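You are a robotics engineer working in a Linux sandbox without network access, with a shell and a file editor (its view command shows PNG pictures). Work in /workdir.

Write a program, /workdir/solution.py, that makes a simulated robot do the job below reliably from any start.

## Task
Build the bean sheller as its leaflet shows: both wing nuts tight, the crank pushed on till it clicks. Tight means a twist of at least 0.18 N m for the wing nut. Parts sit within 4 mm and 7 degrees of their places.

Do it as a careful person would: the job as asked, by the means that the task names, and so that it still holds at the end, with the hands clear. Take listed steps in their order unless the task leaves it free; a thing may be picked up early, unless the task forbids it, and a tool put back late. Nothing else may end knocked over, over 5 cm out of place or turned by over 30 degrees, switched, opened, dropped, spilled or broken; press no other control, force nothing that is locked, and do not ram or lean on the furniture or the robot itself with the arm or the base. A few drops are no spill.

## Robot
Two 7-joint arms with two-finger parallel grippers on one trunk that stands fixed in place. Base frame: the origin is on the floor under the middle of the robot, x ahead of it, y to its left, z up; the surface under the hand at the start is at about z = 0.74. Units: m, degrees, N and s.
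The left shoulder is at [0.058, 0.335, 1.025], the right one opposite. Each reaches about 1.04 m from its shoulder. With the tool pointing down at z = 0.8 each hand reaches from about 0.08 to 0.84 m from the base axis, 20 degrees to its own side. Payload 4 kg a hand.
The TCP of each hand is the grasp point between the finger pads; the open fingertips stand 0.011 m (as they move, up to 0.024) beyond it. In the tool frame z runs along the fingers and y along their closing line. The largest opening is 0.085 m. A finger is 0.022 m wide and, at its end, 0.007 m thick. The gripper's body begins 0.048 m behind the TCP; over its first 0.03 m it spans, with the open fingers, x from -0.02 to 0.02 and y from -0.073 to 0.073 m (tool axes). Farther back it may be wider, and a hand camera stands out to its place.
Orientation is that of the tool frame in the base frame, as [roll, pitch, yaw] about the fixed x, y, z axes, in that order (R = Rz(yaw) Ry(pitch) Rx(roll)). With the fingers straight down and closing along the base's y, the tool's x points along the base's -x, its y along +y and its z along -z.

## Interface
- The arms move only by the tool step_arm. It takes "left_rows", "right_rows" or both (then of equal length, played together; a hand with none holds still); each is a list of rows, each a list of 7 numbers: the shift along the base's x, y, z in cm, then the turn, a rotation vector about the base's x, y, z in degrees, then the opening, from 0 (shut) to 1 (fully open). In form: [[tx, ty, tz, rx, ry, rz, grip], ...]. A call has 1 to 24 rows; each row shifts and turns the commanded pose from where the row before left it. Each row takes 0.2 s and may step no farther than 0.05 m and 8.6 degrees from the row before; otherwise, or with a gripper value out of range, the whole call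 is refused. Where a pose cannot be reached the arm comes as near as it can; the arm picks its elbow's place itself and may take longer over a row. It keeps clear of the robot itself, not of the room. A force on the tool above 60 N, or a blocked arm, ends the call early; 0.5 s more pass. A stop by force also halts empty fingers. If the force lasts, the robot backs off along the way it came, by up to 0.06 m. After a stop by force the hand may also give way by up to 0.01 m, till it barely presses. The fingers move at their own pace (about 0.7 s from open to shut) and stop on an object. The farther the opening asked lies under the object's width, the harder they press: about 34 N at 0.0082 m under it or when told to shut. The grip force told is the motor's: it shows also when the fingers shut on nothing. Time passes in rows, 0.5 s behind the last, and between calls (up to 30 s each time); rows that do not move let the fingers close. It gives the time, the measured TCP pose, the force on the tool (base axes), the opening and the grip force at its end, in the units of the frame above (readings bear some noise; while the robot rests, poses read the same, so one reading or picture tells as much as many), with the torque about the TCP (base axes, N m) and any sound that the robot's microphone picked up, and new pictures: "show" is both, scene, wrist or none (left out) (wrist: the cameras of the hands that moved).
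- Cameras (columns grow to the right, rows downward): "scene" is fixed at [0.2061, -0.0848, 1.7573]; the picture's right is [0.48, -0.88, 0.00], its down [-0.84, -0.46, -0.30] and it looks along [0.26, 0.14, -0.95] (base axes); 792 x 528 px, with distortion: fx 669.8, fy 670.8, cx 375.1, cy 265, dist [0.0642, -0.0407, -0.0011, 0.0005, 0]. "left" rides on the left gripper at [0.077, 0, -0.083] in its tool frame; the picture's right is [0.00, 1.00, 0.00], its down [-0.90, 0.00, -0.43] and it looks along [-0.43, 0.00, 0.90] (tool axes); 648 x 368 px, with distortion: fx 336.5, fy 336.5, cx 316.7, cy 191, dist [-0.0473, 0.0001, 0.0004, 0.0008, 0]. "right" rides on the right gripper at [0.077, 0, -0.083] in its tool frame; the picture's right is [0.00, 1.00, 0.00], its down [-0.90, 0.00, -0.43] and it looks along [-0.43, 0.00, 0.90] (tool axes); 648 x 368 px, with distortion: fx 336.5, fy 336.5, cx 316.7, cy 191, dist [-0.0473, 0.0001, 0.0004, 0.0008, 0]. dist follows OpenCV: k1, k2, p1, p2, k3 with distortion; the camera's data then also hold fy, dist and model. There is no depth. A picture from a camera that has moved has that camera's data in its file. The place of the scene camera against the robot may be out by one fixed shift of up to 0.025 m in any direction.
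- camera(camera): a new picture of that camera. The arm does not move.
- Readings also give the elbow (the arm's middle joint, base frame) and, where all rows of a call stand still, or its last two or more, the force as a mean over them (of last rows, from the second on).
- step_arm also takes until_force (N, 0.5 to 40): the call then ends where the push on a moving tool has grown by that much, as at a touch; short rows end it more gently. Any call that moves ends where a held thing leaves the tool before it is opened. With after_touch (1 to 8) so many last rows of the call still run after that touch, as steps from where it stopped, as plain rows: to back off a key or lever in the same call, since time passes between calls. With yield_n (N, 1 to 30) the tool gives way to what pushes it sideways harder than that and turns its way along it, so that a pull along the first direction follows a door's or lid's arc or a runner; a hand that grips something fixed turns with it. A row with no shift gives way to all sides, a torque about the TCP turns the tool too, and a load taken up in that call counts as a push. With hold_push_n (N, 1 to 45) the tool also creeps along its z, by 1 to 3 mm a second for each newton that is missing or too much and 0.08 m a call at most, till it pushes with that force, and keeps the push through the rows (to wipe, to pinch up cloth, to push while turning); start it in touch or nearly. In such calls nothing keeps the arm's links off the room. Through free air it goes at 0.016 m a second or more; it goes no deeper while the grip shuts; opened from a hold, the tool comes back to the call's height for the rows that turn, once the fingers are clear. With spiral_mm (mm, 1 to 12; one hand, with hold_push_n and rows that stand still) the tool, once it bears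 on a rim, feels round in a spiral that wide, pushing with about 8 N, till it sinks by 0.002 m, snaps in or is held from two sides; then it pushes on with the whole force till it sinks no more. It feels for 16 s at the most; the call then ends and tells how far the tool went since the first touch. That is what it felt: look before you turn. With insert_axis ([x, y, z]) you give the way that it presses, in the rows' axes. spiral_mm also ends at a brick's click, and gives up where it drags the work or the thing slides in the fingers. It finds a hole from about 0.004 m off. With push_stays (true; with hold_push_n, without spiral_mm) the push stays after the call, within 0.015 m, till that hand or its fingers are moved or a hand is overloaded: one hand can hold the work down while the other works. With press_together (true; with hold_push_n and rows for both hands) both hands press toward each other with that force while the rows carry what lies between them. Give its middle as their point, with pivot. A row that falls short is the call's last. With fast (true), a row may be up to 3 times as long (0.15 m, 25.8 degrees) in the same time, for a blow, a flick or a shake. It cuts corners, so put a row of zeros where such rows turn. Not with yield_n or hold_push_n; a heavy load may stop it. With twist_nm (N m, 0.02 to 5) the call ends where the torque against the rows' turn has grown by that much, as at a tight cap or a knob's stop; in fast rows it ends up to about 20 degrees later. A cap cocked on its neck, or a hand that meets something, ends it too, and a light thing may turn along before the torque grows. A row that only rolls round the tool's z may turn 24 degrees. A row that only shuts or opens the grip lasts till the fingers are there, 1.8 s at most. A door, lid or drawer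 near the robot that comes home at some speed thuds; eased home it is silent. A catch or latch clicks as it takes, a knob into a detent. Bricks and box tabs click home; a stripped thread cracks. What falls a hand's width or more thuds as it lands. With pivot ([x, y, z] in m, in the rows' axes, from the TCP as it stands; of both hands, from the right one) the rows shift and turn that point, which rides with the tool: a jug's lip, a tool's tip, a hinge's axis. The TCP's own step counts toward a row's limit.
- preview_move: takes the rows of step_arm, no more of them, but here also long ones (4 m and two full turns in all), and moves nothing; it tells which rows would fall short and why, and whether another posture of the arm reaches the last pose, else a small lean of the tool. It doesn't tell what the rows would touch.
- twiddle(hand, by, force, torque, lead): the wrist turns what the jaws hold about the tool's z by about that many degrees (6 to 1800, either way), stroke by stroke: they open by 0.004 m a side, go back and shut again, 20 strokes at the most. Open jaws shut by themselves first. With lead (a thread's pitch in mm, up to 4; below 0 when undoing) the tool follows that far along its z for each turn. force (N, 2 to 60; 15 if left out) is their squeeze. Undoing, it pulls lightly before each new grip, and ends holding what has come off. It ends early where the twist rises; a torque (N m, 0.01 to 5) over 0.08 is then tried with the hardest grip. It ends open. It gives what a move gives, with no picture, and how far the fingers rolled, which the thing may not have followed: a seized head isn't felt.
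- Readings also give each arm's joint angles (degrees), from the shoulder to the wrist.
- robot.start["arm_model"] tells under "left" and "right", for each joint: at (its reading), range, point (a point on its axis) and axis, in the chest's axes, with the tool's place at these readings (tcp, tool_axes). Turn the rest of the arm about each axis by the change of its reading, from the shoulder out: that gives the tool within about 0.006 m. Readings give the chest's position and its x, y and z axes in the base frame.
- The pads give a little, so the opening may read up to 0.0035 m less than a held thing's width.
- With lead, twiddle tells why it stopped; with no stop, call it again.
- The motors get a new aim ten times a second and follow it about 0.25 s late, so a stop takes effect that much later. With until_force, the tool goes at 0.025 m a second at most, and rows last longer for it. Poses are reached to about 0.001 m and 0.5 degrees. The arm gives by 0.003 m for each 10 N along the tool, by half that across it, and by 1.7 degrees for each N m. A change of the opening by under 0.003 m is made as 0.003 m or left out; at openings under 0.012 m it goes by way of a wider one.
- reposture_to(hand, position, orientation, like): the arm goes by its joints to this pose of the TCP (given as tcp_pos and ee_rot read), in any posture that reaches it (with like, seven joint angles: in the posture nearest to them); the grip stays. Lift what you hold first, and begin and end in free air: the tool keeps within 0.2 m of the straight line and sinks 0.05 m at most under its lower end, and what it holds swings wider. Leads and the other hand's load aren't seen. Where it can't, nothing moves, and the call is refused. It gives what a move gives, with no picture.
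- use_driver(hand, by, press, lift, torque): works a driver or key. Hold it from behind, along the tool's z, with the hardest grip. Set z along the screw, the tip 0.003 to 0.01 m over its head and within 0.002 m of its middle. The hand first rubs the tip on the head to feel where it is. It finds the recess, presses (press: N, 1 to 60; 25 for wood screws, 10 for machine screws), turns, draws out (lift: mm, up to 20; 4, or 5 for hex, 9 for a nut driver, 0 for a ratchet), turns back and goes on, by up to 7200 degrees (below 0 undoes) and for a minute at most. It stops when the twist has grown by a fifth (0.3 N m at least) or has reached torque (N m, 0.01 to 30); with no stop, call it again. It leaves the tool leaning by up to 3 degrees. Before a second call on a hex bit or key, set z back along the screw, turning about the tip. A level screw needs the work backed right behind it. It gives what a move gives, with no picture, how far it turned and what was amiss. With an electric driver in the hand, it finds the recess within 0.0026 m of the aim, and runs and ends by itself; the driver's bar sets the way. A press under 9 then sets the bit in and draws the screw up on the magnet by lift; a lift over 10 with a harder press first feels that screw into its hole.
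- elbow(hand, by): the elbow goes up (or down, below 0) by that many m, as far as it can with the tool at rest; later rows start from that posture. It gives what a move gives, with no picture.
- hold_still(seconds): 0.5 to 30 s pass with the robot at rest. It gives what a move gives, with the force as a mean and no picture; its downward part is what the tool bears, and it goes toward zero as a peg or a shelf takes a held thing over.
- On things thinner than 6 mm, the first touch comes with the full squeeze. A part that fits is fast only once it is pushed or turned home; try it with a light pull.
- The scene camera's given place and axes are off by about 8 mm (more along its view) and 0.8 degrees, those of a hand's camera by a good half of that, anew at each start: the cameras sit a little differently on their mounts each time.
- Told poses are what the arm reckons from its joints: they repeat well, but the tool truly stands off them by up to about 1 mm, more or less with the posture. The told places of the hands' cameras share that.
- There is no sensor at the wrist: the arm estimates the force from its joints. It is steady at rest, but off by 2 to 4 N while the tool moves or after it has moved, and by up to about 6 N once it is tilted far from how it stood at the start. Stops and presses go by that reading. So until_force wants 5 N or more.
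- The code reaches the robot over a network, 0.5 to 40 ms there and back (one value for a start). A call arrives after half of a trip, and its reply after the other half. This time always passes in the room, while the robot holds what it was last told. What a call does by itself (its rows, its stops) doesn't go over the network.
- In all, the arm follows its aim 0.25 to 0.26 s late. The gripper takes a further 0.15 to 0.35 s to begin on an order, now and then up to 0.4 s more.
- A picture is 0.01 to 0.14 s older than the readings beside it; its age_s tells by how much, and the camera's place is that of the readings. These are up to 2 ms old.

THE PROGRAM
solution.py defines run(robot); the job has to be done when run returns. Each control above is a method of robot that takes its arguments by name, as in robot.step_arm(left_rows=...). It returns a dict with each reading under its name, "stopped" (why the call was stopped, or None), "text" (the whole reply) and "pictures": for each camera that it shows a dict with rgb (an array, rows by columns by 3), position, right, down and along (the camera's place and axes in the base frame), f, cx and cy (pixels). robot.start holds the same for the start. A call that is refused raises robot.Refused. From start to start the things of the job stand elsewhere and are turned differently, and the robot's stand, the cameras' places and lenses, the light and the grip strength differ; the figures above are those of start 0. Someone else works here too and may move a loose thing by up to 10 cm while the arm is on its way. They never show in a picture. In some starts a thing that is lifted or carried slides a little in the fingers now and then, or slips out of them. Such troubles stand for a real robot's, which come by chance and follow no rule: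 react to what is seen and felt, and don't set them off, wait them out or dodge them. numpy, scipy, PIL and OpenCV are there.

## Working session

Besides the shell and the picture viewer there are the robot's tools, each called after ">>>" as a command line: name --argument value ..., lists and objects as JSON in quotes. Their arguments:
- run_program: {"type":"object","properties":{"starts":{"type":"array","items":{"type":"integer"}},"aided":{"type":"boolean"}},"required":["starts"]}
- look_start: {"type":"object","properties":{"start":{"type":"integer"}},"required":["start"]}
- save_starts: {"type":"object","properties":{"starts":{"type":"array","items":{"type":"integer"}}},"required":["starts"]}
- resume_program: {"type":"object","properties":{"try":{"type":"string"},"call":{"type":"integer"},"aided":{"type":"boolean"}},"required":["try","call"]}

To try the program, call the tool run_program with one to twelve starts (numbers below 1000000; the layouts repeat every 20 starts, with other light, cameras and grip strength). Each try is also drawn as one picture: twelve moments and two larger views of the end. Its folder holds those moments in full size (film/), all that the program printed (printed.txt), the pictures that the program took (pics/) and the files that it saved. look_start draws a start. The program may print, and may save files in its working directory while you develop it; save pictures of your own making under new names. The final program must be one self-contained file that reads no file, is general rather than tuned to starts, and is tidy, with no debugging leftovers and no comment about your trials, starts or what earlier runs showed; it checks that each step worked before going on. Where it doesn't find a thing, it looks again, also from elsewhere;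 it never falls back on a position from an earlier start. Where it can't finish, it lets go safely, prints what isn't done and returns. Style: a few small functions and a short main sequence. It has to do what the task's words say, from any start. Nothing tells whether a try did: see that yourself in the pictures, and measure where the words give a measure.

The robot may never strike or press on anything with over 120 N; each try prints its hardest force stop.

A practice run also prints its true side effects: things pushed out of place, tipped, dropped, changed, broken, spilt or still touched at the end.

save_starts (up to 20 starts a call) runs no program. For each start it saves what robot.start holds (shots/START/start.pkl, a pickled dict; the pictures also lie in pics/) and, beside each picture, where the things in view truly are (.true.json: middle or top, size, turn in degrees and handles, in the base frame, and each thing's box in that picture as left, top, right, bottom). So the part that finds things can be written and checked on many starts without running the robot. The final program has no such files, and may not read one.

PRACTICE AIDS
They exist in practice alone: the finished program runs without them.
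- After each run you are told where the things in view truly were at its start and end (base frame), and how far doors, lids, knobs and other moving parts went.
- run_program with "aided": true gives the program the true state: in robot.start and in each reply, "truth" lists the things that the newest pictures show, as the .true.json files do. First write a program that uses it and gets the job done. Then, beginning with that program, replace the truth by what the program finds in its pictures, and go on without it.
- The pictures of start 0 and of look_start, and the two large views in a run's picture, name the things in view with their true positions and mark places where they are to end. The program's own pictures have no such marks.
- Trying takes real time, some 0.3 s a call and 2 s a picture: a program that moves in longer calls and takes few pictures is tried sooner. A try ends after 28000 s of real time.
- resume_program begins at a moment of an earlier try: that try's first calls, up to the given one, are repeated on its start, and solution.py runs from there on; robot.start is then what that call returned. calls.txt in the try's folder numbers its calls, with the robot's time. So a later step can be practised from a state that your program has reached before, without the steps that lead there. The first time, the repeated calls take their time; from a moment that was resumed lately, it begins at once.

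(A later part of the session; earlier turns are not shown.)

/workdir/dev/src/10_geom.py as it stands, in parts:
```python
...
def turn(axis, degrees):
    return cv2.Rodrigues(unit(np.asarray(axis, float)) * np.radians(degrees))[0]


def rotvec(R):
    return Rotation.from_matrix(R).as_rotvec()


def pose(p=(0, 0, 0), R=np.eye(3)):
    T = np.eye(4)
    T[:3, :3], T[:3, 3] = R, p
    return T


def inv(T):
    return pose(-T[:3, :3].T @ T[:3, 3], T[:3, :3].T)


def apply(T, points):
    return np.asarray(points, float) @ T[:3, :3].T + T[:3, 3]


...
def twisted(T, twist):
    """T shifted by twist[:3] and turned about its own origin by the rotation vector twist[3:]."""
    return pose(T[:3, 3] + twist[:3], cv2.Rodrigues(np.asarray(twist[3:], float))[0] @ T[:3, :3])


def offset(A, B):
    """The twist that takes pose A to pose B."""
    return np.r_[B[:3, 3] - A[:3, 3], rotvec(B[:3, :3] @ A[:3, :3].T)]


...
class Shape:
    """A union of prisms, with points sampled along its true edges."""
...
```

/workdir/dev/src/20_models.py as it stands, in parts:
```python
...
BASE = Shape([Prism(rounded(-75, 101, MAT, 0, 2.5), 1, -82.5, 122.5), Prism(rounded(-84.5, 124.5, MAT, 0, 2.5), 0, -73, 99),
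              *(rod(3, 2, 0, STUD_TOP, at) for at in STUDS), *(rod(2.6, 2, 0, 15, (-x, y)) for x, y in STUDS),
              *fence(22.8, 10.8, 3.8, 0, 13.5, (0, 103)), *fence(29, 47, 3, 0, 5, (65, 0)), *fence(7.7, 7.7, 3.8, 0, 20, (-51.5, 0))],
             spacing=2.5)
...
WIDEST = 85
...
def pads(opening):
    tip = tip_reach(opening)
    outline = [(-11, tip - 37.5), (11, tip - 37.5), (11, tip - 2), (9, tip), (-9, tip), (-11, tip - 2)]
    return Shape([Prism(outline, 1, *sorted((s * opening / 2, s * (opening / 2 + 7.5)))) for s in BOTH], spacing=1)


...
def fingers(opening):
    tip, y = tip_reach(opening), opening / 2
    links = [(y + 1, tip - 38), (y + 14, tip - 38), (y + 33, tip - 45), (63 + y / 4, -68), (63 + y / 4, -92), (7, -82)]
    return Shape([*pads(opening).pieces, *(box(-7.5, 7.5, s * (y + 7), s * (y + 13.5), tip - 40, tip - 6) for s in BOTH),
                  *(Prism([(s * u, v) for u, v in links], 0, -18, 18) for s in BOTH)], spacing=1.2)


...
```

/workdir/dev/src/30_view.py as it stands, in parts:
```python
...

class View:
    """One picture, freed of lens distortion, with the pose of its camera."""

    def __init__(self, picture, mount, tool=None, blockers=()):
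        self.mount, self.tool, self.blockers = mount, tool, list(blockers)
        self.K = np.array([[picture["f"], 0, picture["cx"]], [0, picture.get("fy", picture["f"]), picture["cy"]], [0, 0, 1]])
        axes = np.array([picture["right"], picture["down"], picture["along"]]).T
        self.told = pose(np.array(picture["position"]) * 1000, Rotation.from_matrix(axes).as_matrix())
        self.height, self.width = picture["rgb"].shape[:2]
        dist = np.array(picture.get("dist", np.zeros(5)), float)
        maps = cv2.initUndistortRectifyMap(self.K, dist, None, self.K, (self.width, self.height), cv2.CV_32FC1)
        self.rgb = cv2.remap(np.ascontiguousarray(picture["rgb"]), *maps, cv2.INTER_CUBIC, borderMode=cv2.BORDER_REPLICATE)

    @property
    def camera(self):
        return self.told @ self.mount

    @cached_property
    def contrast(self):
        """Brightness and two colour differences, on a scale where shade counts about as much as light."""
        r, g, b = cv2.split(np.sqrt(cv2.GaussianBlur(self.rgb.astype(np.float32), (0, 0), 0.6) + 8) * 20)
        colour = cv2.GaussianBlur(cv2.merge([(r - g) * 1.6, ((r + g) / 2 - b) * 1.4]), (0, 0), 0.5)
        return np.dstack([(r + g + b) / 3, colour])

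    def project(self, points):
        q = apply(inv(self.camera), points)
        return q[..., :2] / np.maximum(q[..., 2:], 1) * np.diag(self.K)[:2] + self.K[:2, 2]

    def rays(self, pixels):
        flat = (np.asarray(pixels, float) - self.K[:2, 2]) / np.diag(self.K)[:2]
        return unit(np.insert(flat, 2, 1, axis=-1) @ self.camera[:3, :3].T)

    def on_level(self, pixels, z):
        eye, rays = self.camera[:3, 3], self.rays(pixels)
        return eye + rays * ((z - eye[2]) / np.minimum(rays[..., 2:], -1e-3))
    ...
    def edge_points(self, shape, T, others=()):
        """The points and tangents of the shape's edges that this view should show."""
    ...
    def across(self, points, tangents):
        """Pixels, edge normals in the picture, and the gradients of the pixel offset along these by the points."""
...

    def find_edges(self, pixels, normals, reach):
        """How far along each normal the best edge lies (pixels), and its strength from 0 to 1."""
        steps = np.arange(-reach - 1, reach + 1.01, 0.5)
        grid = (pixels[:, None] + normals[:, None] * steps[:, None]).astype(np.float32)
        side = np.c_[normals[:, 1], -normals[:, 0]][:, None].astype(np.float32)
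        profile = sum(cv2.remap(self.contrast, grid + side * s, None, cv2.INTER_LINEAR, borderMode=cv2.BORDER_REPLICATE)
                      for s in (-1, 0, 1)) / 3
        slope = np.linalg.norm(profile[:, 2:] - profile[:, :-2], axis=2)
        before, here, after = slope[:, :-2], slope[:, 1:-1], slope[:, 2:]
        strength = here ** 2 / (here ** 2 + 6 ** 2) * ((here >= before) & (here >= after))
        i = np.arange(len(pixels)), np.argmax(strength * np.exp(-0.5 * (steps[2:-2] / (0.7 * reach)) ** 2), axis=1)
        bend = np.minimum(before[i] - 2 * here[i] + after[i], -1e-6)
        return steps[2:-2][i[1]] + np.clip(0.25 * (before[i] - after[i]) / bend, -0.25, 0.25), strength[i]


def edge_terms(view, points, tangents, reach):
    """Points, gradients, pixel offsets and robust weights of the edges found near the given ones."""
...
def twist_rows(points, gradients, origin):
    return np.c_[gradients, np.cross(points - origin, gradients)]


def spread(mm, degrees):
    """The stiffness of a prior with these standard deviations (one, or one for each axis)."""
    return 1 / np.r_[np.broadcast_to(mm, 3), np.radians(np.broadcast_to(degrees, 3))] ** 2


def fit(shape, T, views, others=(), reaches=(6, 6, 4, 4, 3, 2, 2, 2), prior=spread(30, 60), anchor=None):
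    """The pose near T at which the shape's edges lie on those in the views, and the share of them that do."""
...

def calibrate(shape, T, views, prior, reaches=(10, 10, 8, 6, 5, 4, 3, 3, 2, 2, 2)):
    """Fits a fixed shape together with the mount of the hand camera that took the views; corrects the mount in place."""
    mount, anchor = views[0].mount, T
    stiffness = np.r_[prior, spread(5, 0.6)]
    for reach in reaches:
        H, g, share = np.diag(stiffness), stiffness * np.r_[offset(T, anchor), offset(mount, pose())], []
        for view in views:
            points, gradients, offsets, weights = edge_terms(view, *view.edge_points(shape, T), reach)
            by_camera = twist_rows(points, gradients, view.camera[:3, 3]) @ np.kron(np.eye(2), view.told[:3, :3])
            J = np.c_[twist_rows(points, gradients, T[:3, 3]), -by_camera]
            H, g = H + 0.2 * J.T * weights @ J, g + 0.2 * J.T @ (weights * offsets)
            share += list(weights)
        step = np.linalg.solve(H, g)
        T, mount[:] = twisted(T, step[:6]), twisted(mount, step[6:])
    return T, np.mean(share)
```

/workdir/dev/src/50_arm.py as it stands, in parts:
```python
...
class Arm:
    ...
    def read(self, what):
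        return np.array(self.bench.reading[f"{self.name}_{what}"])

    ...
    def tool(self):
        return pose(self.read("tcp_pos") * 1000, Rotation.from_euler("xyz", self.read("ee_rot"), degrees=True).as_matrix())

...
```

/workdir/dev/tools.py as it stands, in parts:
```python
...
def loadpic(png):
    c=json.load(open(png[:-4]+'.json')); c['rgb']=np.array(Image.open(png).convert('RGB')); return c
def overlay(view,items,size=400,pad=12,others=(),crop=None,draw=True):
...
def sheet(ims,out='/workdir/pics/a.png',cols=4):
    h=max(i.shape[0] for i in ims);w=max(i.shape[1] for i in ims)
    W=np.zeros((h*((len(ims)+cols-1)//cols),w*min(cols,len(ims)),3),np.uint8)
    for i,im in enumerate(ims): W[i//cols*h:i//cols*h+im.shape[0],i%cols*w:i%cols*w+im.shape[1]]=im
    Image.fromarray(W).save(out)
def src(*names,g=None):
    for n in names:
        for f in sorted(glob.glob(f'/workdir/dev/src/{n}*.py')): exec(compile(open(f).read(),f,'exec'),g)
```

View /workdir/pics/a.png

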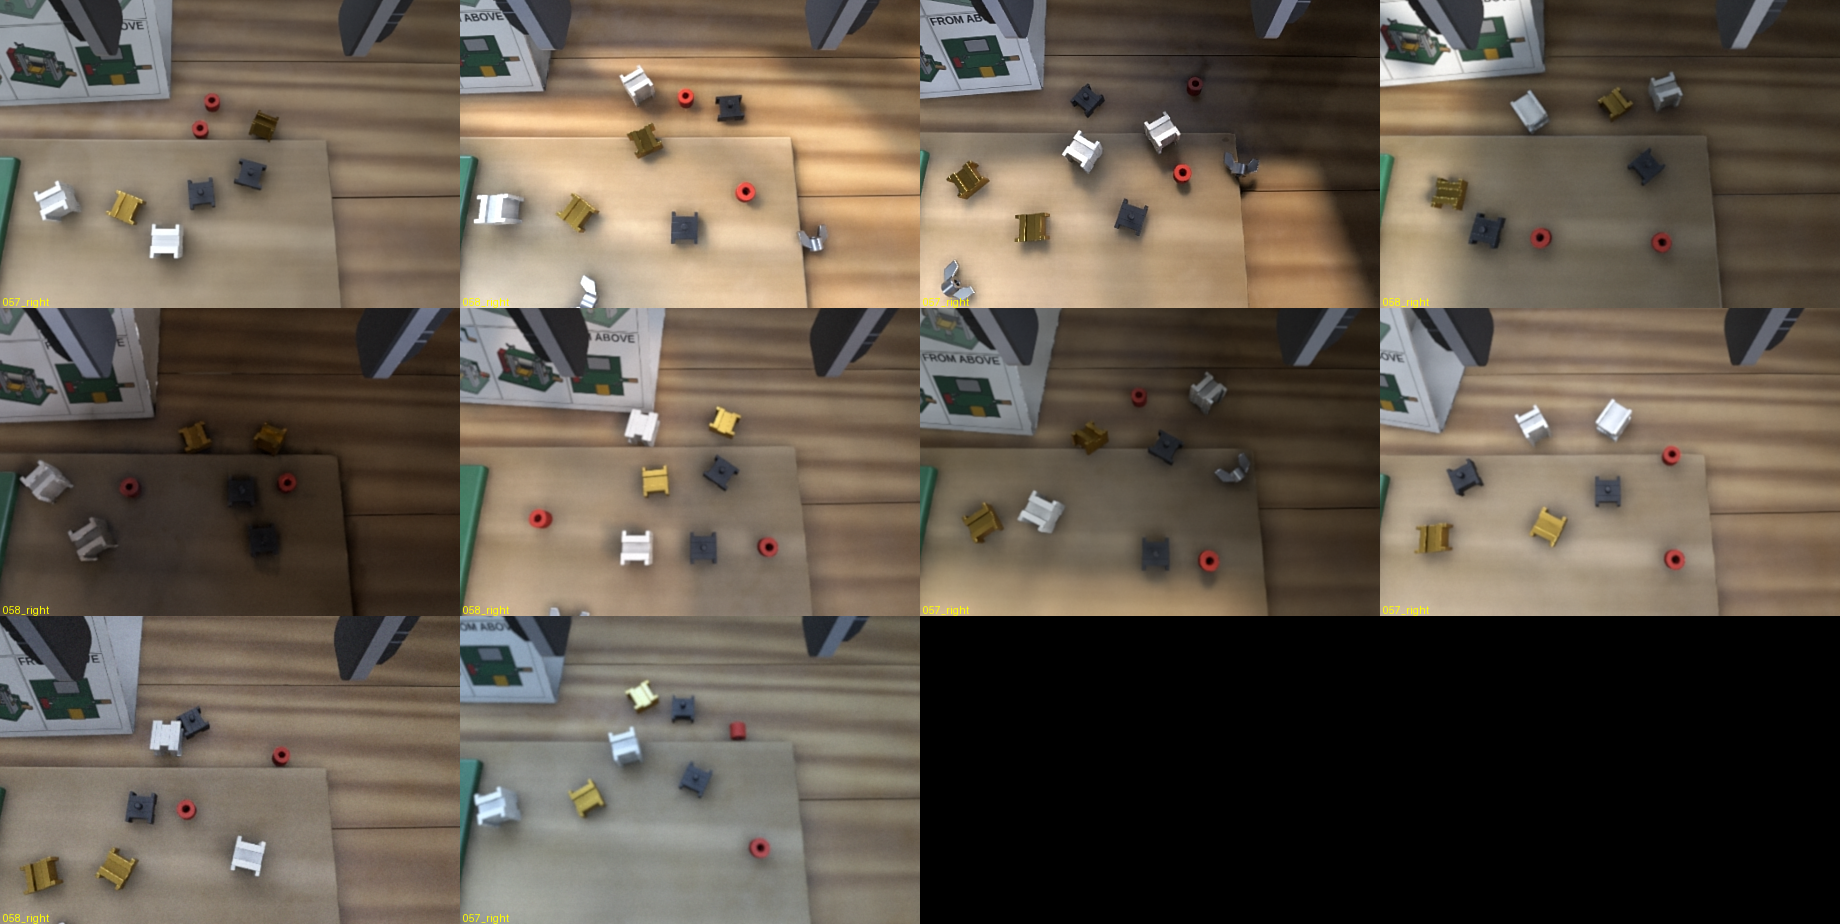

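View /workdir/pics/b.png

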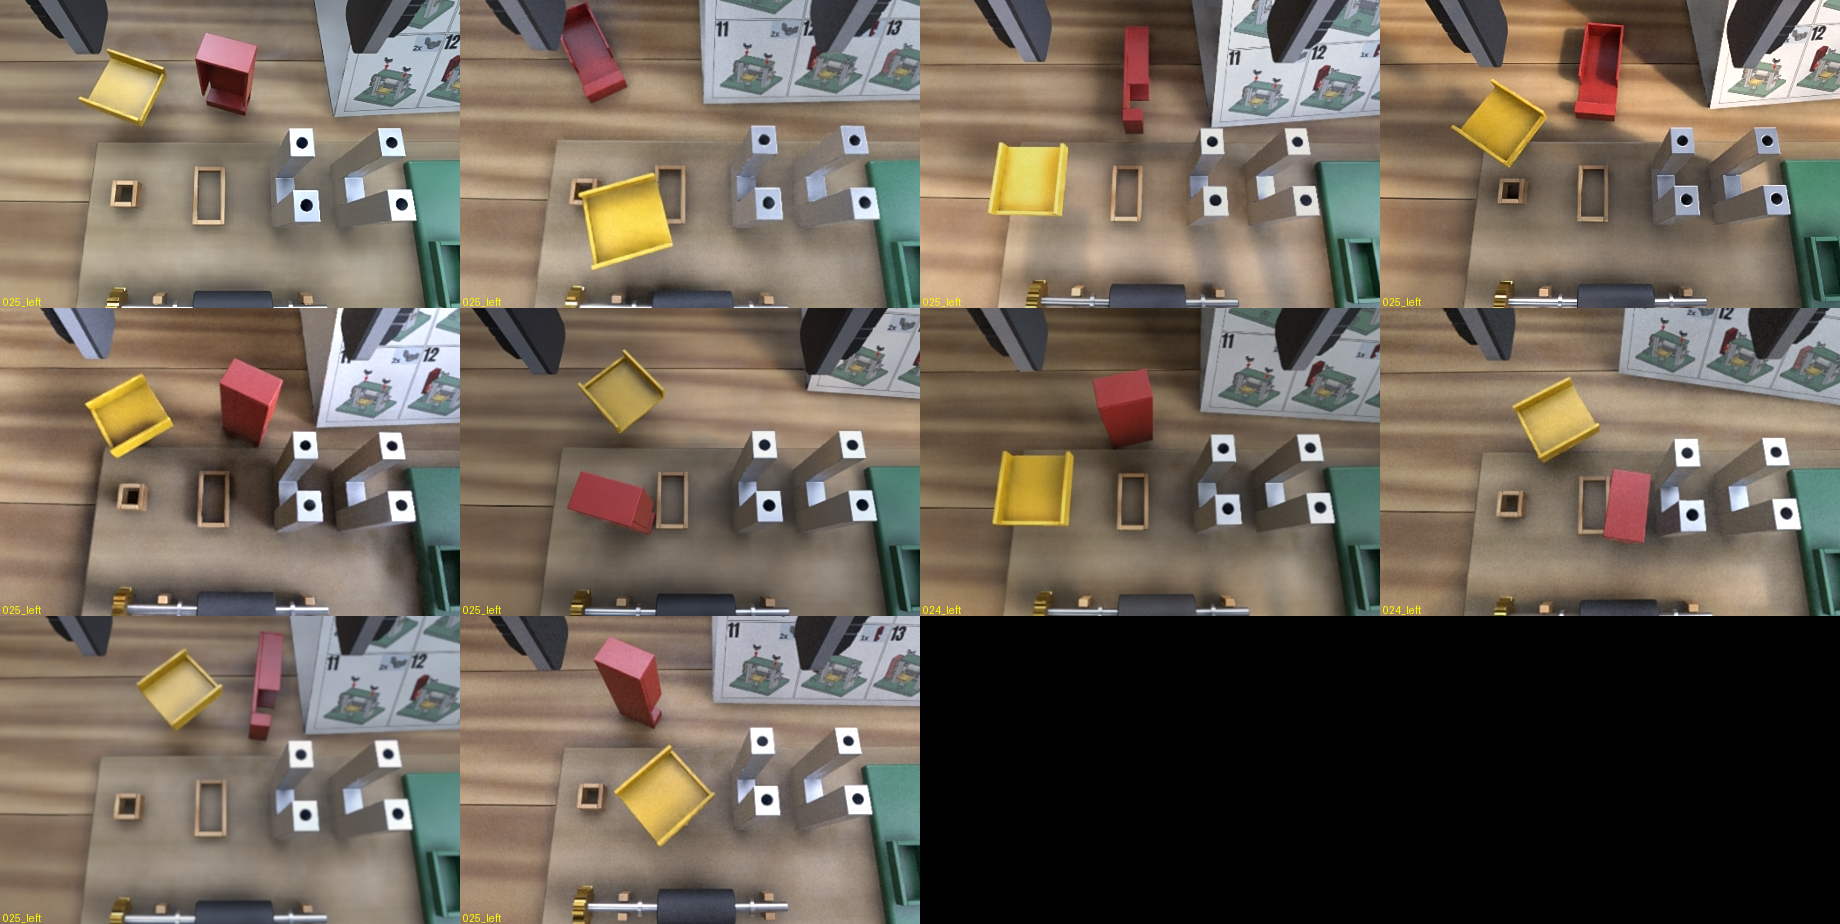

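```bash
cd /workdir/dev; cat > data.py <<'E'
from tools import *
src('10','20','30',g=globals())
def load(run):
    V,c,truth=pickle.load(open(run+'/data.pkl','rb'))
    out={}
    for arm in V:
        m=pose();fs=sorted(glob.glob(f'{run}/pics/*_{arm}.png'))[1:]
        assert len(fs)==len(V[arm])
        out[arm]=[View(loadpic(f),m,tool,[(fingers(85),tool)]) for f,(tool,told) in zip(fs,V[arm])]
    T={}
    for k,l in truth.items():
        for t in l: T[(t['name'],tuple(t['centre']))]=t
    fr=min((t for t in T.values() if t['name']=='side frame'),key=lambda t:t['centre'][1])
    true=np.array([round((fr['centre'][0]*1000-65-8)/50)*50+7.5,round((fr['centre'][1]*1000-192-38)/50)*50+38,764])
    return out,c,list(T.values()),true
RUNS=sorted(glob.glob('/workdir/runs/00[789]_*'))
E
python - <<'E'
import re
s=open('/workdir/dev/src/30_view.py').read()
i=s.index('def calibrate')
s=s[:i]+'''def calibrate(shape, T, views, prior, reaches=(12, 12, 10, 8, 6, 5, 4, 3, 3, 2, 2, 2)):
    """Fits a fixed shape together with the mount of the hand camera that took the views; corrects the mount in place."""
    mount, anchor = views[0].mount, T
    stiffness = np.r_[prior, spread(4, 0.6)]
    for reach in reaches:
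        H, g, share = np.diag(stiffness), stiffness * np.r_[offset(T, anchor), offset(mount, pose())], []
        for view in views:
            targets = [(view.edge_points(shape, T), reach, 1), (view.edge_points(pads(WIDEST), view.tool), 1.6 * reach, 0)]
            for edges, pixels, free in targets:
                points, gradients, offsets, weights = edge_terms(view, *edges, round(pixels))
                by_camera = twist_rows(points, gradients, view.camera[:3, 3]) @ np.kron(np.eye(2), view.told[:3, :3])
                J = np.c_[free * twist_rows(points, gradients, T[:3, 3]), -by_camera]
                JW = J.T * weights * (0.2 if free else 0.1 / len(views))
                H, g = H + JW @ J, g + JW @ offsets
                share += list(weights) * free
        step = np.linalg.solve(H, g)
        T, mount[:] = twisted(T, step[:6]), twisted(mount, step[6:])
    return T, np.mean(share)
'''
open('/workdir/dev/src/30_view.py','w').write(s)
E
cat > c1.py <<'E'
from data import *
ims=[];res={}
for run in RUNS:
    V,c,T,true=load(run);t0=time.time()
    o,sh=fit(BASE,pose(c),V['left'][:2],reaches=(20,20,14,14,10,10,6,6),prior=spread((30,30,1),(.2,.2,5)))
    print(run[-7:],'guess',c-true,'fit',o[:3,3]-true,round(sh,2))
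    for arm in V:
        vs=V[arm][:4] if arm=='left' else V[arm][:3]
        o2,sh=calibrate(BASE,o,vs,spread((30,30,10),(.3,.3,5)))
        m=vs[0].mount
        print('   ',arm[0],o2[:3,3]-true,np.degrees(rotvec(o2[:3,:3])),round(sh,2),'mount',m[:3,3],np.degrees(rotvec(m[:3,:3])))
        res[run,arm]=(o2,m.copy())
    ims.append(overlay(vs[0],[(pads(85),vs[0].tool)],size=480,crop=(170,320,70)))
pickle.dump(res,open('cal.pkl','wb'))
sheet(ims[:8])
E
time python c1.py
```

```text
_start6 guess [-4.42  9.89  0.  ] fit [ 2.34  9.86 -5.57] 0.58
    l [-0.88  3.83  1.71] [-0.95  0.03  0.74] 0.39 mount [-0.33 -1.27 -6.71] [-0.28 -1.   -0.36]
    r [-4.29  2.4  -3.33] [-0.92  0.65  0.18] 0.32 mount [ 0.07  3.17 -1.45] [ 1.62 -0.6  -0.59]
start20 guess [-3.6   0.43  0.  ] fit [-4.1   0.51  4.92] 0.75
    l [-3.95  0.55  1.3 ] [-0.3  -0.3   0.03] 0.49 mount [-0.83  0.13  2.32] [ 0.15  0.11 -0.01]
    r [-3.41  2.77 -0.52] [-0.07 -0.26 -0.34] 0.44 mount [ 1.4   1.23 -8.76] [ 0.81 -0.36  0.21]
start21 guess [-7.07  1.51  0.  ] fit [-6.8   3.19  7.94] 0.68
    l [-3.52  0.58  1.21] [-0.26 -0.18 -0.02] 0.44 mount [ 0.42 -0.97  5.88] [-0.39 -0.3  -0.52]
    r [-4.84  4.15 -0.02] [ 0.28 -0.16 -0.06] 0.45 mount [-2.39 -0.75  1.93] [0.34 0.4  0.22]
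start22 guess [-5.61 -9.98  0.  ] fit [-3.78 -5.84 -9.7 ] 0.64
    l [-4.27 -0.41 -1.36] [ 0.22 -0.1  -0.19] 0.44 mount [ 0.38  1.69 -8.72] [ 0.15  0.78 -0.17]
    r [-0.55 -6.18 -1.01] [-0.09 -0.9  -0.19] 0.15 mount [ 1.27 -2.53  2.56] [-0.84 -0.73 -0.38]
start23 guess [-8.74 -0.12  0.  ] fit [-4.72 -0.45 -5.72] 0.66
    l [-2.47  1.53  0.05] [-0.02 -0.25  0.01] 0.44 mount [ 1.77  1.02 -7.32] [-0.49  0.12 -0.22]
    r [-5.25  1.11  0.35] [-0.1   0.37  0.16] 0.33 mount [-0.09 -0.63  2.29] [ 0.22 -0.56 -0.02]
start24 guess [-7.02  4.42  0.  ] fit [-4.98  3.69 -1.14] 0.68
    l [-6.15  3.05  0.24] [-0.03 -0.11 -0.14] 0.42 mount [-1.26 -1.8  -2.89] [-0.19  0.11 -0.22]
    r [-3.91  1.52  2.36] [-0.04  0.24  0.1 ] 0.34 mount [-0.27  0.23  0.96] [-0.76  0.43 -0.17]
start25 guess [-13.58   4.74   0.  ] fit [-12.04   6.43   2.38] 0.64
    l [-5.41  2.71  1.96] [-0.23 -0.25 -0.16] 0.46 mount [-0.94  1.77  0.73] [-0.85 -0.19 -0.07]
    r [-3.69  3.7  -1.73] [-0.79 -0.42  0.05] 0.32 mount [ 0.27  1.25 -3.21] [-0.39  0.59 -0.23]
start27 guess [-7.24 -3.22  0.  ] fit [-7.17 -3.03 -1.34] 0.66
    l [-5.75  1.13  0.24] [ 0.2  -0.26 -0.13] 0.43 mount [ 3.41  0.95 -2.91] [-0.07  0.14  0.35]
    r [-3.46  5.13  0.48] [ 0.5  -0.35 -0.41] 0.4 mount [0.31 0.74 2.79] [-0.19  0.67  0.45]
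start28 guess [-0.97 -5.59  0.  ] fit [-2.4  -5.37  0.04] 0.64
    l [-3.24  2.11  1.14] [0.79 0.15 0.08] 0.38 mount [ 1.22  1.65 -1.22] [0.48 0.91 0.63]
    r [-5.02  0.7   1.14] [0.02 0.02 0.09] 0.41 mount [ 0.12  1.53 -0.73] [-0.05 -0.18  0.21]
start29 guess [0.83 1.61 0.  ] fit [3.79 0.85 0.14] 0.63
    l [-2.74  1.4   0.91] [-0.25  0.   -0.25] 0.36 mount [-0.1  -2.42 -4.48] [ 0.59 -0.17  0.29]
    r [ 3.23  5.8  -3.93] [ 0.89 -0.43  0.57] 0.19 mount [-2.29 -1.16  3.61] [-0.62  0.41 -0.35]
start30 guess [-15.26   4.84   0.  ] fit [-3.67  5.6  -1.04] 0.73
    l [-4.94  3.05  1.56] [-0.01 -0.38  0.12] 0.48 mount [-4.16 -0.4  -3.76] [-0.06  0.18 -0.1 ]
    r [-1.85  0.73  1.09] [-0.49 -0.34 -0.3 ] 0.36 mount [ 1.02 -1.71 -1.08] [ 0.74 -0.5   0.05]
real	0m26.128s
user	0m32.977s
sys	0m0.517s
```

View /workdir/pics/a.png

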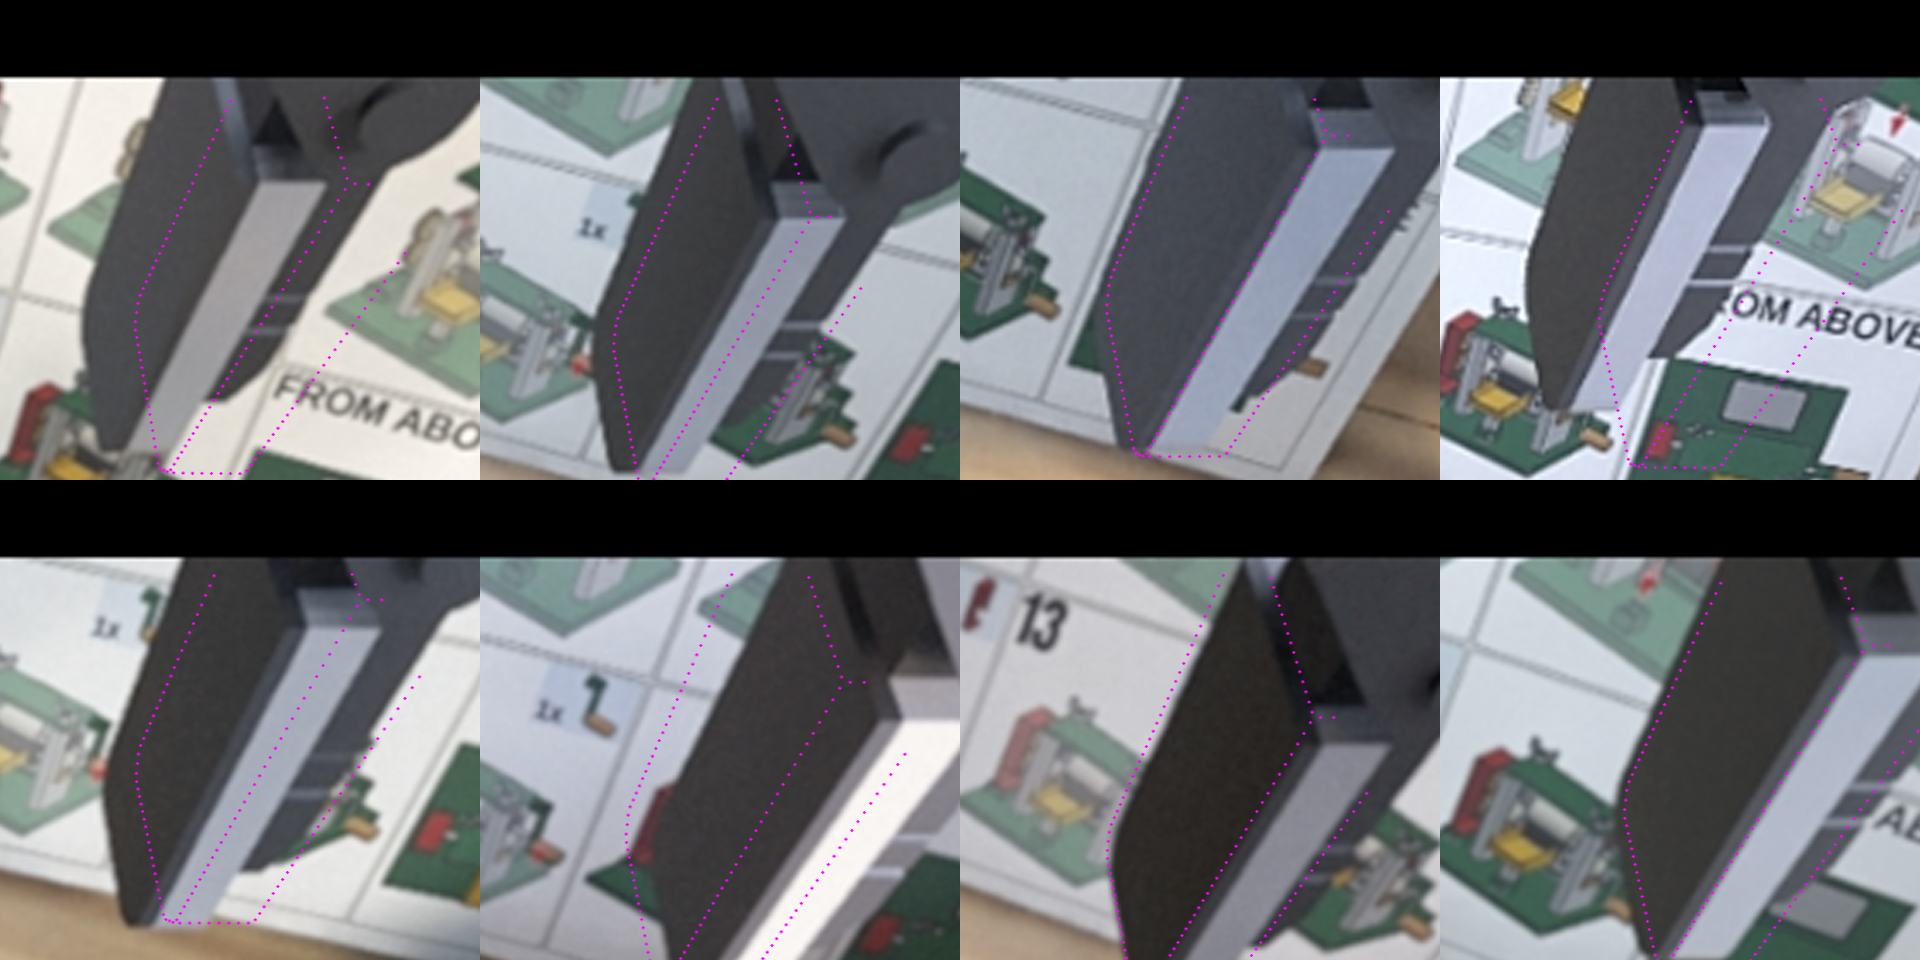

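```bash
cd /workdir/dev; python - <<'E'
s=open('/workdir/dev/src/30_view.py').read()
s=s.replace('''    def project(self, points):''','''    @cached_property
    def edge_maps(self):
        """For each of the directions, how much more than its surroundings each pixel looks like an edge across it."""
        gx, gy = (cv2.Sobel(self.contrast, cv2.CV_32F, *order, scale=1 / 8) for order in ((1, 0), (0, 1)))
        xx, xy, yy = (np.einsum("ijk,ijk->ij", a, b) for a, b in ((gx, gx), (gx, gy), (gy, gy)))
        total = xx + yy + 2 + 2 * np.median(xx + yy)
        maps = [((xx * c * c + 2 * xy * c * s + yy * s * s) / total) ** 4 for c, s in DIRECTIONS]
        return np.array([cv2.GaussianBlur(m, (0, 0), 0.8) - 0.6 * cv2.blur(m, (13, 13)) for m in maps])

    def project(self, points):''')
s=s.replace('''class View:''','''DIRECTIONS = np.array([(np.cos(a), np.sin(a)) for a in np.arange(8) * np.pi / 8], np.float32)


class View:''')
s=s.replace('''    def find_edges(self''','''    def best_shift(self, points, tangents, reach):
        """The shift in the picture, up to so many pixels, that lays these edges best on the picture's."""
        pixels, normals, _ = self.across(points, tangents)
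        padded, total = np.pad(self.edge_maps, ((0, 0), (reach, reach), (reach, reach))), np.zeros((2 * reach + 1,) * 2)
        for (x, y), direction in zip(np.round(pixels).astype(int), np.abs(normals @ DIRECTIONS.T).argmax(1)):
            total += padded[direction, y:y + 2 * reach + 1, x:x + 2 * reach + 1]
        return np.array(np.unravel_index(total.argmax(), total.shape))[::-1] - reach

    def find_edges(self''')
open('/workdir/dev/src/30_view.py','w').write(s)
E
cat > c2.py <<'E'
from data import *
ims=[]
for run in RUNS[:4]:
    V,c,T,true=load(run)
    for arm in V:
        vs=V[arm]
        v=vs[0]
        med=np.median([w.rgb for w in vs],0).astype(np.uint8)
        for piece in pads(85).pieces:
            print(run[-7:],arm,[tuple(int(x) for x in w.best_shift(*w.edge_points(Shape([piece],spacing=1),w.tool),30)) for w in vs[:6]])
        v.rgb=med
        p=v.project(apply(v.tool,(0,-45,-3)))
        ims.append(overlay(v,[(pads(85),v.tool)],size=480,crop=(*p,60),draw=False))
sheet(ims[:8])
E
time python c2.py
```

```text
_start6 left [(30, 6), (-1, 16), (3, 11), (30, 2), (-30, -9), (-3, 15)]
_start6 left [(11, -20), (18, -13), (22, -13), (14, -10), (17, -9), (16, -10)]
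_start6 right [(19, 4), (23, 6), (15, 5), (18, 1), (19, 2), (20, 2)]
_start6 right [(7, -5), (8, -3), (1, -3), (4, -7), (5, -5), (6, -6)]
start20 left [(-3, 4), (-4, 4), (1, 6), (-2, 1), (-3, 3), (-3, 3)]
start20 left [(2, 3), (1, 4), (4, 6), (4, -1), (2, 1), (1, 2)]
start20 right [(15, -3), (10, 1), (13, -6), (15, -3), (14, -4), (14, -1)]
start20 right [(-7, -4), (-11, 0), (-6, -6), (-6, -5), (-7, -5), (-7, -4)]
start21 left [(-6, 3), (-7, 4), (-2, 6), (-8, 1), (-8, 3), (-9, 4)]
start21 left [(4, 6), (3, 7), (6, 7), (5, 3), (3, 6), (2, 6)]
start21 right [(6, 3), (7, 6), (6, 3), (6, 4), (7, 6), (7, 6)]
start21 right [(8, 7), (6, 10), (8, 3), (8, 4), (8, 5), (8, 7)]
start22 left [(-2, -15), (-2, -15), (2, -11), (-2, -18), (-2, -15), (-1, -16)]
start22 left [(-24, -7), (-24, -8), (-22, -5), (-23, -9), (-24, -7), (-24, -8)]
start22 right [(21, 19), (19, 21), (19, 16), (21, 17), (21, 17), (20, 19)]
start22 right [(4, 12), (1, 16), (3, 9), (4, 11), (4, 10), (3, 14)]
real	0m6.555s
user	0m5.093s
sys	0m0.352s
```

View /workdir/pics/a.png

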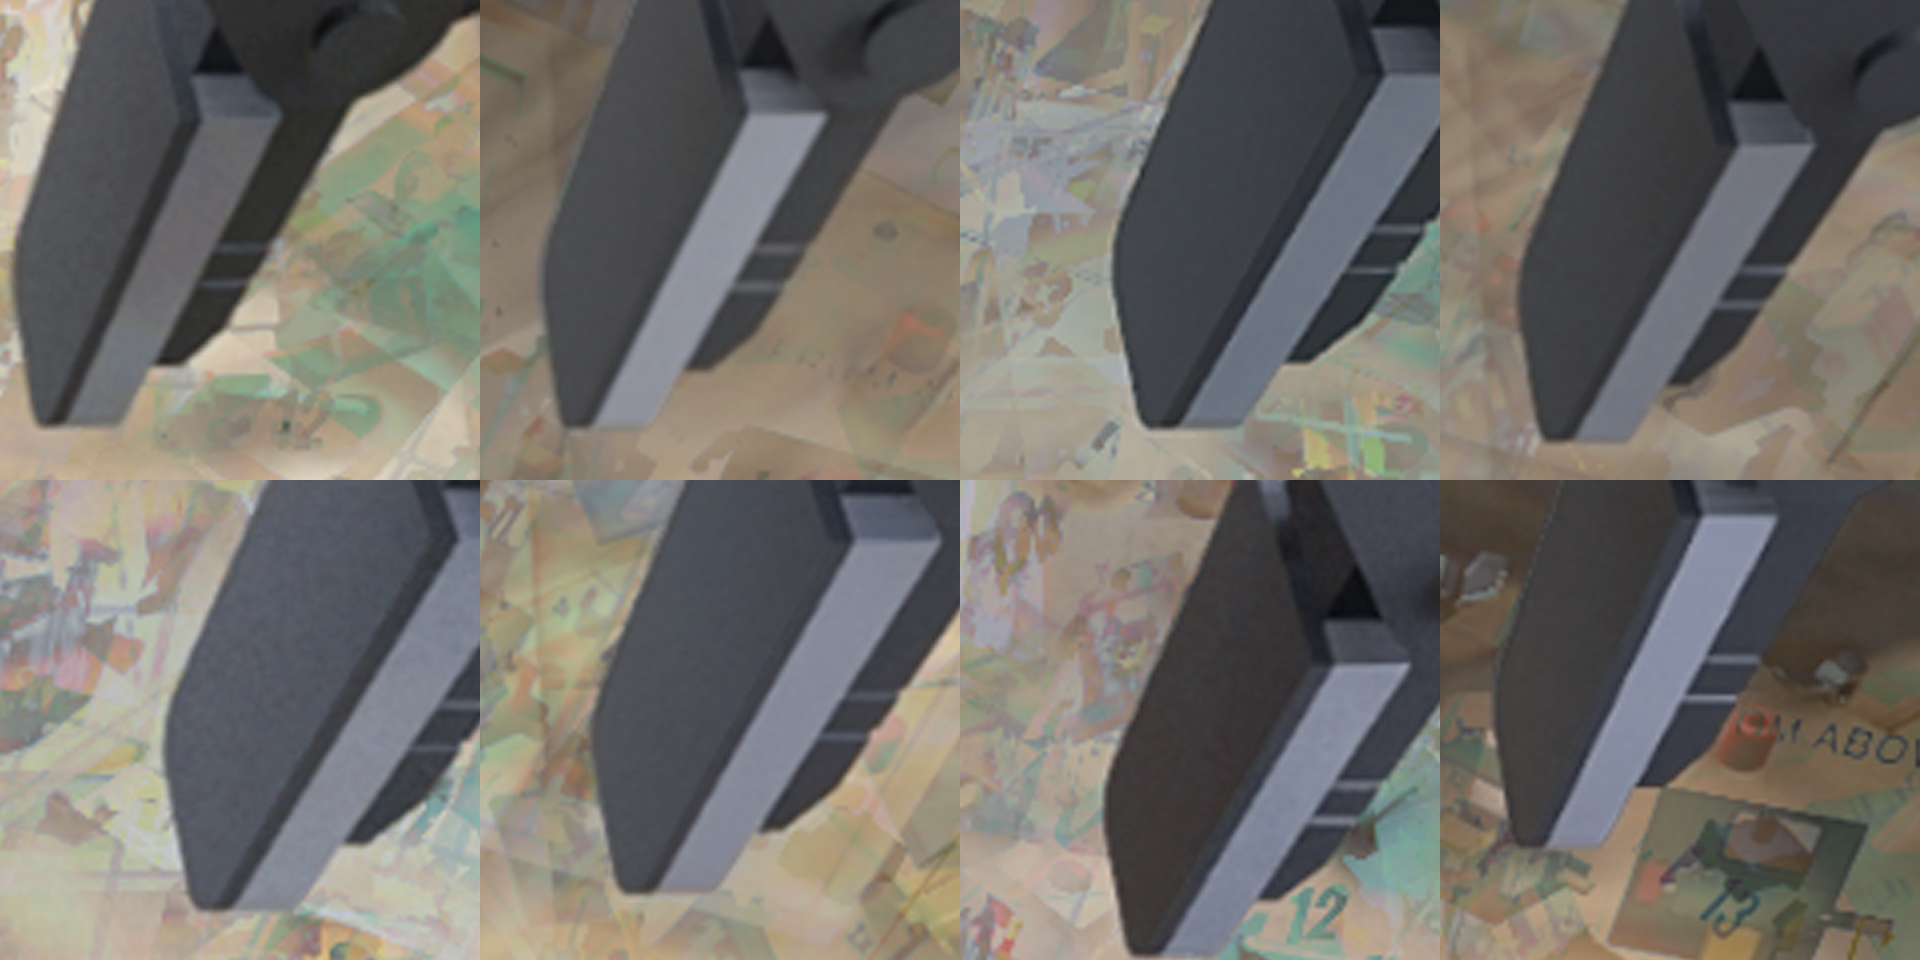

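```bash
cd /workdir/dev; cat > c3.py <<'E'
from data import *
for run in RUNS[1:3]:
    V,c,T,true=load(run)
    for arm in V:
        for v in V[arm][:6]:
            M=inv(v.tool)@v.told
            print(arm,M[:3,3],Rotation.from_matrix(M[:3,:3]).as_euler('xyz',degrees=True))
print(open(RUNS[1]+'/pics/010_left.json').read().replace('\n','').replace(' ',''))
E
python c3.py; cat ../runs/008_start20/calls.txt | head -8
```

```text
left [ 76.86  -1.39 -83.23] [-25.55  -0.09  90.05]
left [ 76.51  -1.88 -82.86] [-25.6    0.02  90.06]
left [ 75.48  -0.64 -82.6 ] [-25.57   0.08  90.08]
left [ 77.92  -1.03 -83.19] [-25.52  -0.08  89.98]
left [ 77.18  -1.53 -82.85] [-25.6   -0.04  90.03]
left [ 76.95  -1.57 -82.58] [-25.53  -0.03  90.11]
right [ 75.99   1.44 -82.13] [-25.52  -0.06  90.03]
right [ 75.09   0.01 -82.06] [-25.39  -0.04  89.99]
right [ 77.37   1.07 -82.36] [-25.59  -0.01  89.99]
right [ 76.41   1.76 -82.33] [-25.56  -0.08  90.1 ]
right [ 76.49   1.29 -82.07] [-25.54  -0.02  90.03]
right [ 76.03   1.48 -82.15] [-25.52  -0.1   90.06]
left [ 76.56  -1.65 -82.48] [-25.52   0.07  89.96]
left [ 75.99  -1.76 -82.81] [-25.46   0.07  89.94]
left [ 75.17  -0.15 -82.06] [-25.47  -0.04  89.99]
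left [ 77.61  -1.41 -83.11] [-25.48   0.07  90.03]
left [ 76.69  -1.89 -82.79] [-25.46   0.07  90.  ]
left [ 76.62  -2.24 -82.79] [-25.51   0.08  90.01]
right [ 76.88   1.3  -83.3 ] [-25.52   0.08  89.96]
right [ 75.39   1.25 -82.75] [-25.53  -0.01  89.99]
right [ 78.28   1.06 -83.43] [-25.4    0.07  90.01]
right [ 77.37   1.54 -82.99] [-25.49   0.03  89.96]
right [ 77.64   1.45 -83.15] [-25.5    0.06  90.02]
right [ 76.36   1.47 -83.  ] [-25.47   0.06  89.96]
{"position":[0.4604,0.066,1.088],"right":[0.343,0.9393,0.0002],"down":[0.8953,-0.327,0.3024],"along":[0.2841,-0.1035,-0.9532],"f":336.5,"cx":316.7,"cy":191.0,"fy":336.5,"dist":[-0.0473,0.0001,0.0004,0.0008,0],"model":"radial","age_s":0.033}
1 15.2 s reposture_to
2 16.1 s step_arm
3 19.3 s reposture_to
4 20.2 s step_arm
5 20.2 s camera
6 22.2 s reposture_to
7 23.1 s step_arm
8 23.1 s camera
```

```bash
cd /workdir/dev; cat > c3.py <<'E'
from data import *
CAM=pose((77,0,-83),turn(Y,-25.52)@np.array([Y,-X,Z]).T)
for run in RUNS[1:4]:
    V,c,T,true=load(run)
    for arm in V:
        print(arm,' '.join(str(np.round(v.told[:3,3]-(v.tool@CAM)[:3,3],1)) for v in V[arm][:8]))
import re
for r in ('004_start0',):
    for f in sorted(glob.glob(f'/workdir/runs/{r}/pics/*_left.json'))[:1]: print(f)
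s=pickle.load(open('/workdir/shots/0/start.pkl','rb'))
for i in range(6):
    s=pickle.load(open(f'/workdir/shots/{i}/start.pkl','rb'))
    for arm in ('left','right'):
        T=pose(np.array(s[arm+'_tcp_pos'])*1000,Rotation.from_euler('xyz',s[arm+'_ee_rot'],degrees=True).as_matrix())
        print(i,arm,np.array(s['pictures'][arm]['position'])*1000-(T@CAM)[:3,3],end='   ')
    print()
E
python c3.py
```

```text
left [ 0.2 -1.4  0.2] [-0.2 -1.9 -0.2] [-0.2 -1.7 -0.1] [-0.2 -1.4  0. ] [-0.2 -1.5 -0.1] [ 0.  -1.6 -0.4] [-0.1 -1.8 -0.3] [-0.2 -1.7 -0.5]
right [ 0.3  1.6 -1. ] [ 0.5  2.  -0.5] [ 0.4  1.  -0.7] [ 0.4  1.8 -0.8] [ 0.4  1.3 -1. ] [-0.   1.7 -1. ] [ 0.3  1.1 -0.7] [ 0.5  2.1 -0.5]
left [ 0.3 -1.6 -0.6] [ 0.3 -2.  -0.3] [ 0.4 -2.  -0.5] [ 0.3 -1.5 -0. ] [ 0.2 -1.9 -0.3] [ 0.4 -2.2 -0.2] [ 0.3 -1.8 -0.2] [ 0.6 -1.8 -0.1]
right [-0.3  1.3  0.3] [-0.8  1.9  0.1] [-0.5  1.6  0.2] [-0.4  1.5  0.1] [-0.6  1.4  0.2] [-0.2  1.6 -0.1] [-0.5  1.4  0.2] [-0.3  1.6 -0. ]
left [ 0.6 -1.4 -1.5] [ 0.2 -1.5 -1.4] [ 0.4 -2.3 -1.4] [ 0.8 -1.  -1.2] [ 0.4 -1.5 -1.6] [ 0.6 -1.3 -1.5] [ 0.2 -1.5 -1.8] [ 0.7 -0.7 -1.3]
right [-0.1  1.4 -0. ] [-0.4  1.3  0.3] [-0.1  1.1  0.2] [-0.   1.2 -0. ] [-0.1  1.2  0.5] [0.2 1.  0.1] [-0.3  1.1  0. ] [ 0.   1.5 -0. ]
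/workdir/runs/004_start0/pics/000_left.json
0 left [ 1.64 -0.77 -0.17]   0 right [-1.56  0.43  0.03]   
1 left [-0.   -1.87 -0.2 ]   1 right [-1.5   1.66 -0.8 ]   
2 left [-0.2  2.1 -0.1]   2 right [ 0.5 -1.9  0.2]   
3 left [-1.1  -0.57 -0.1 ]   3 right [1.14 0.73 0.23]   
4 left [-0.4   1.24 -0.1 ]   4 right [ 0.74 -1.07  0.33]   
5 left [ 0.8   1.53 -0.4 ]   5 right [-0.16 -1.5   0.13]   
```

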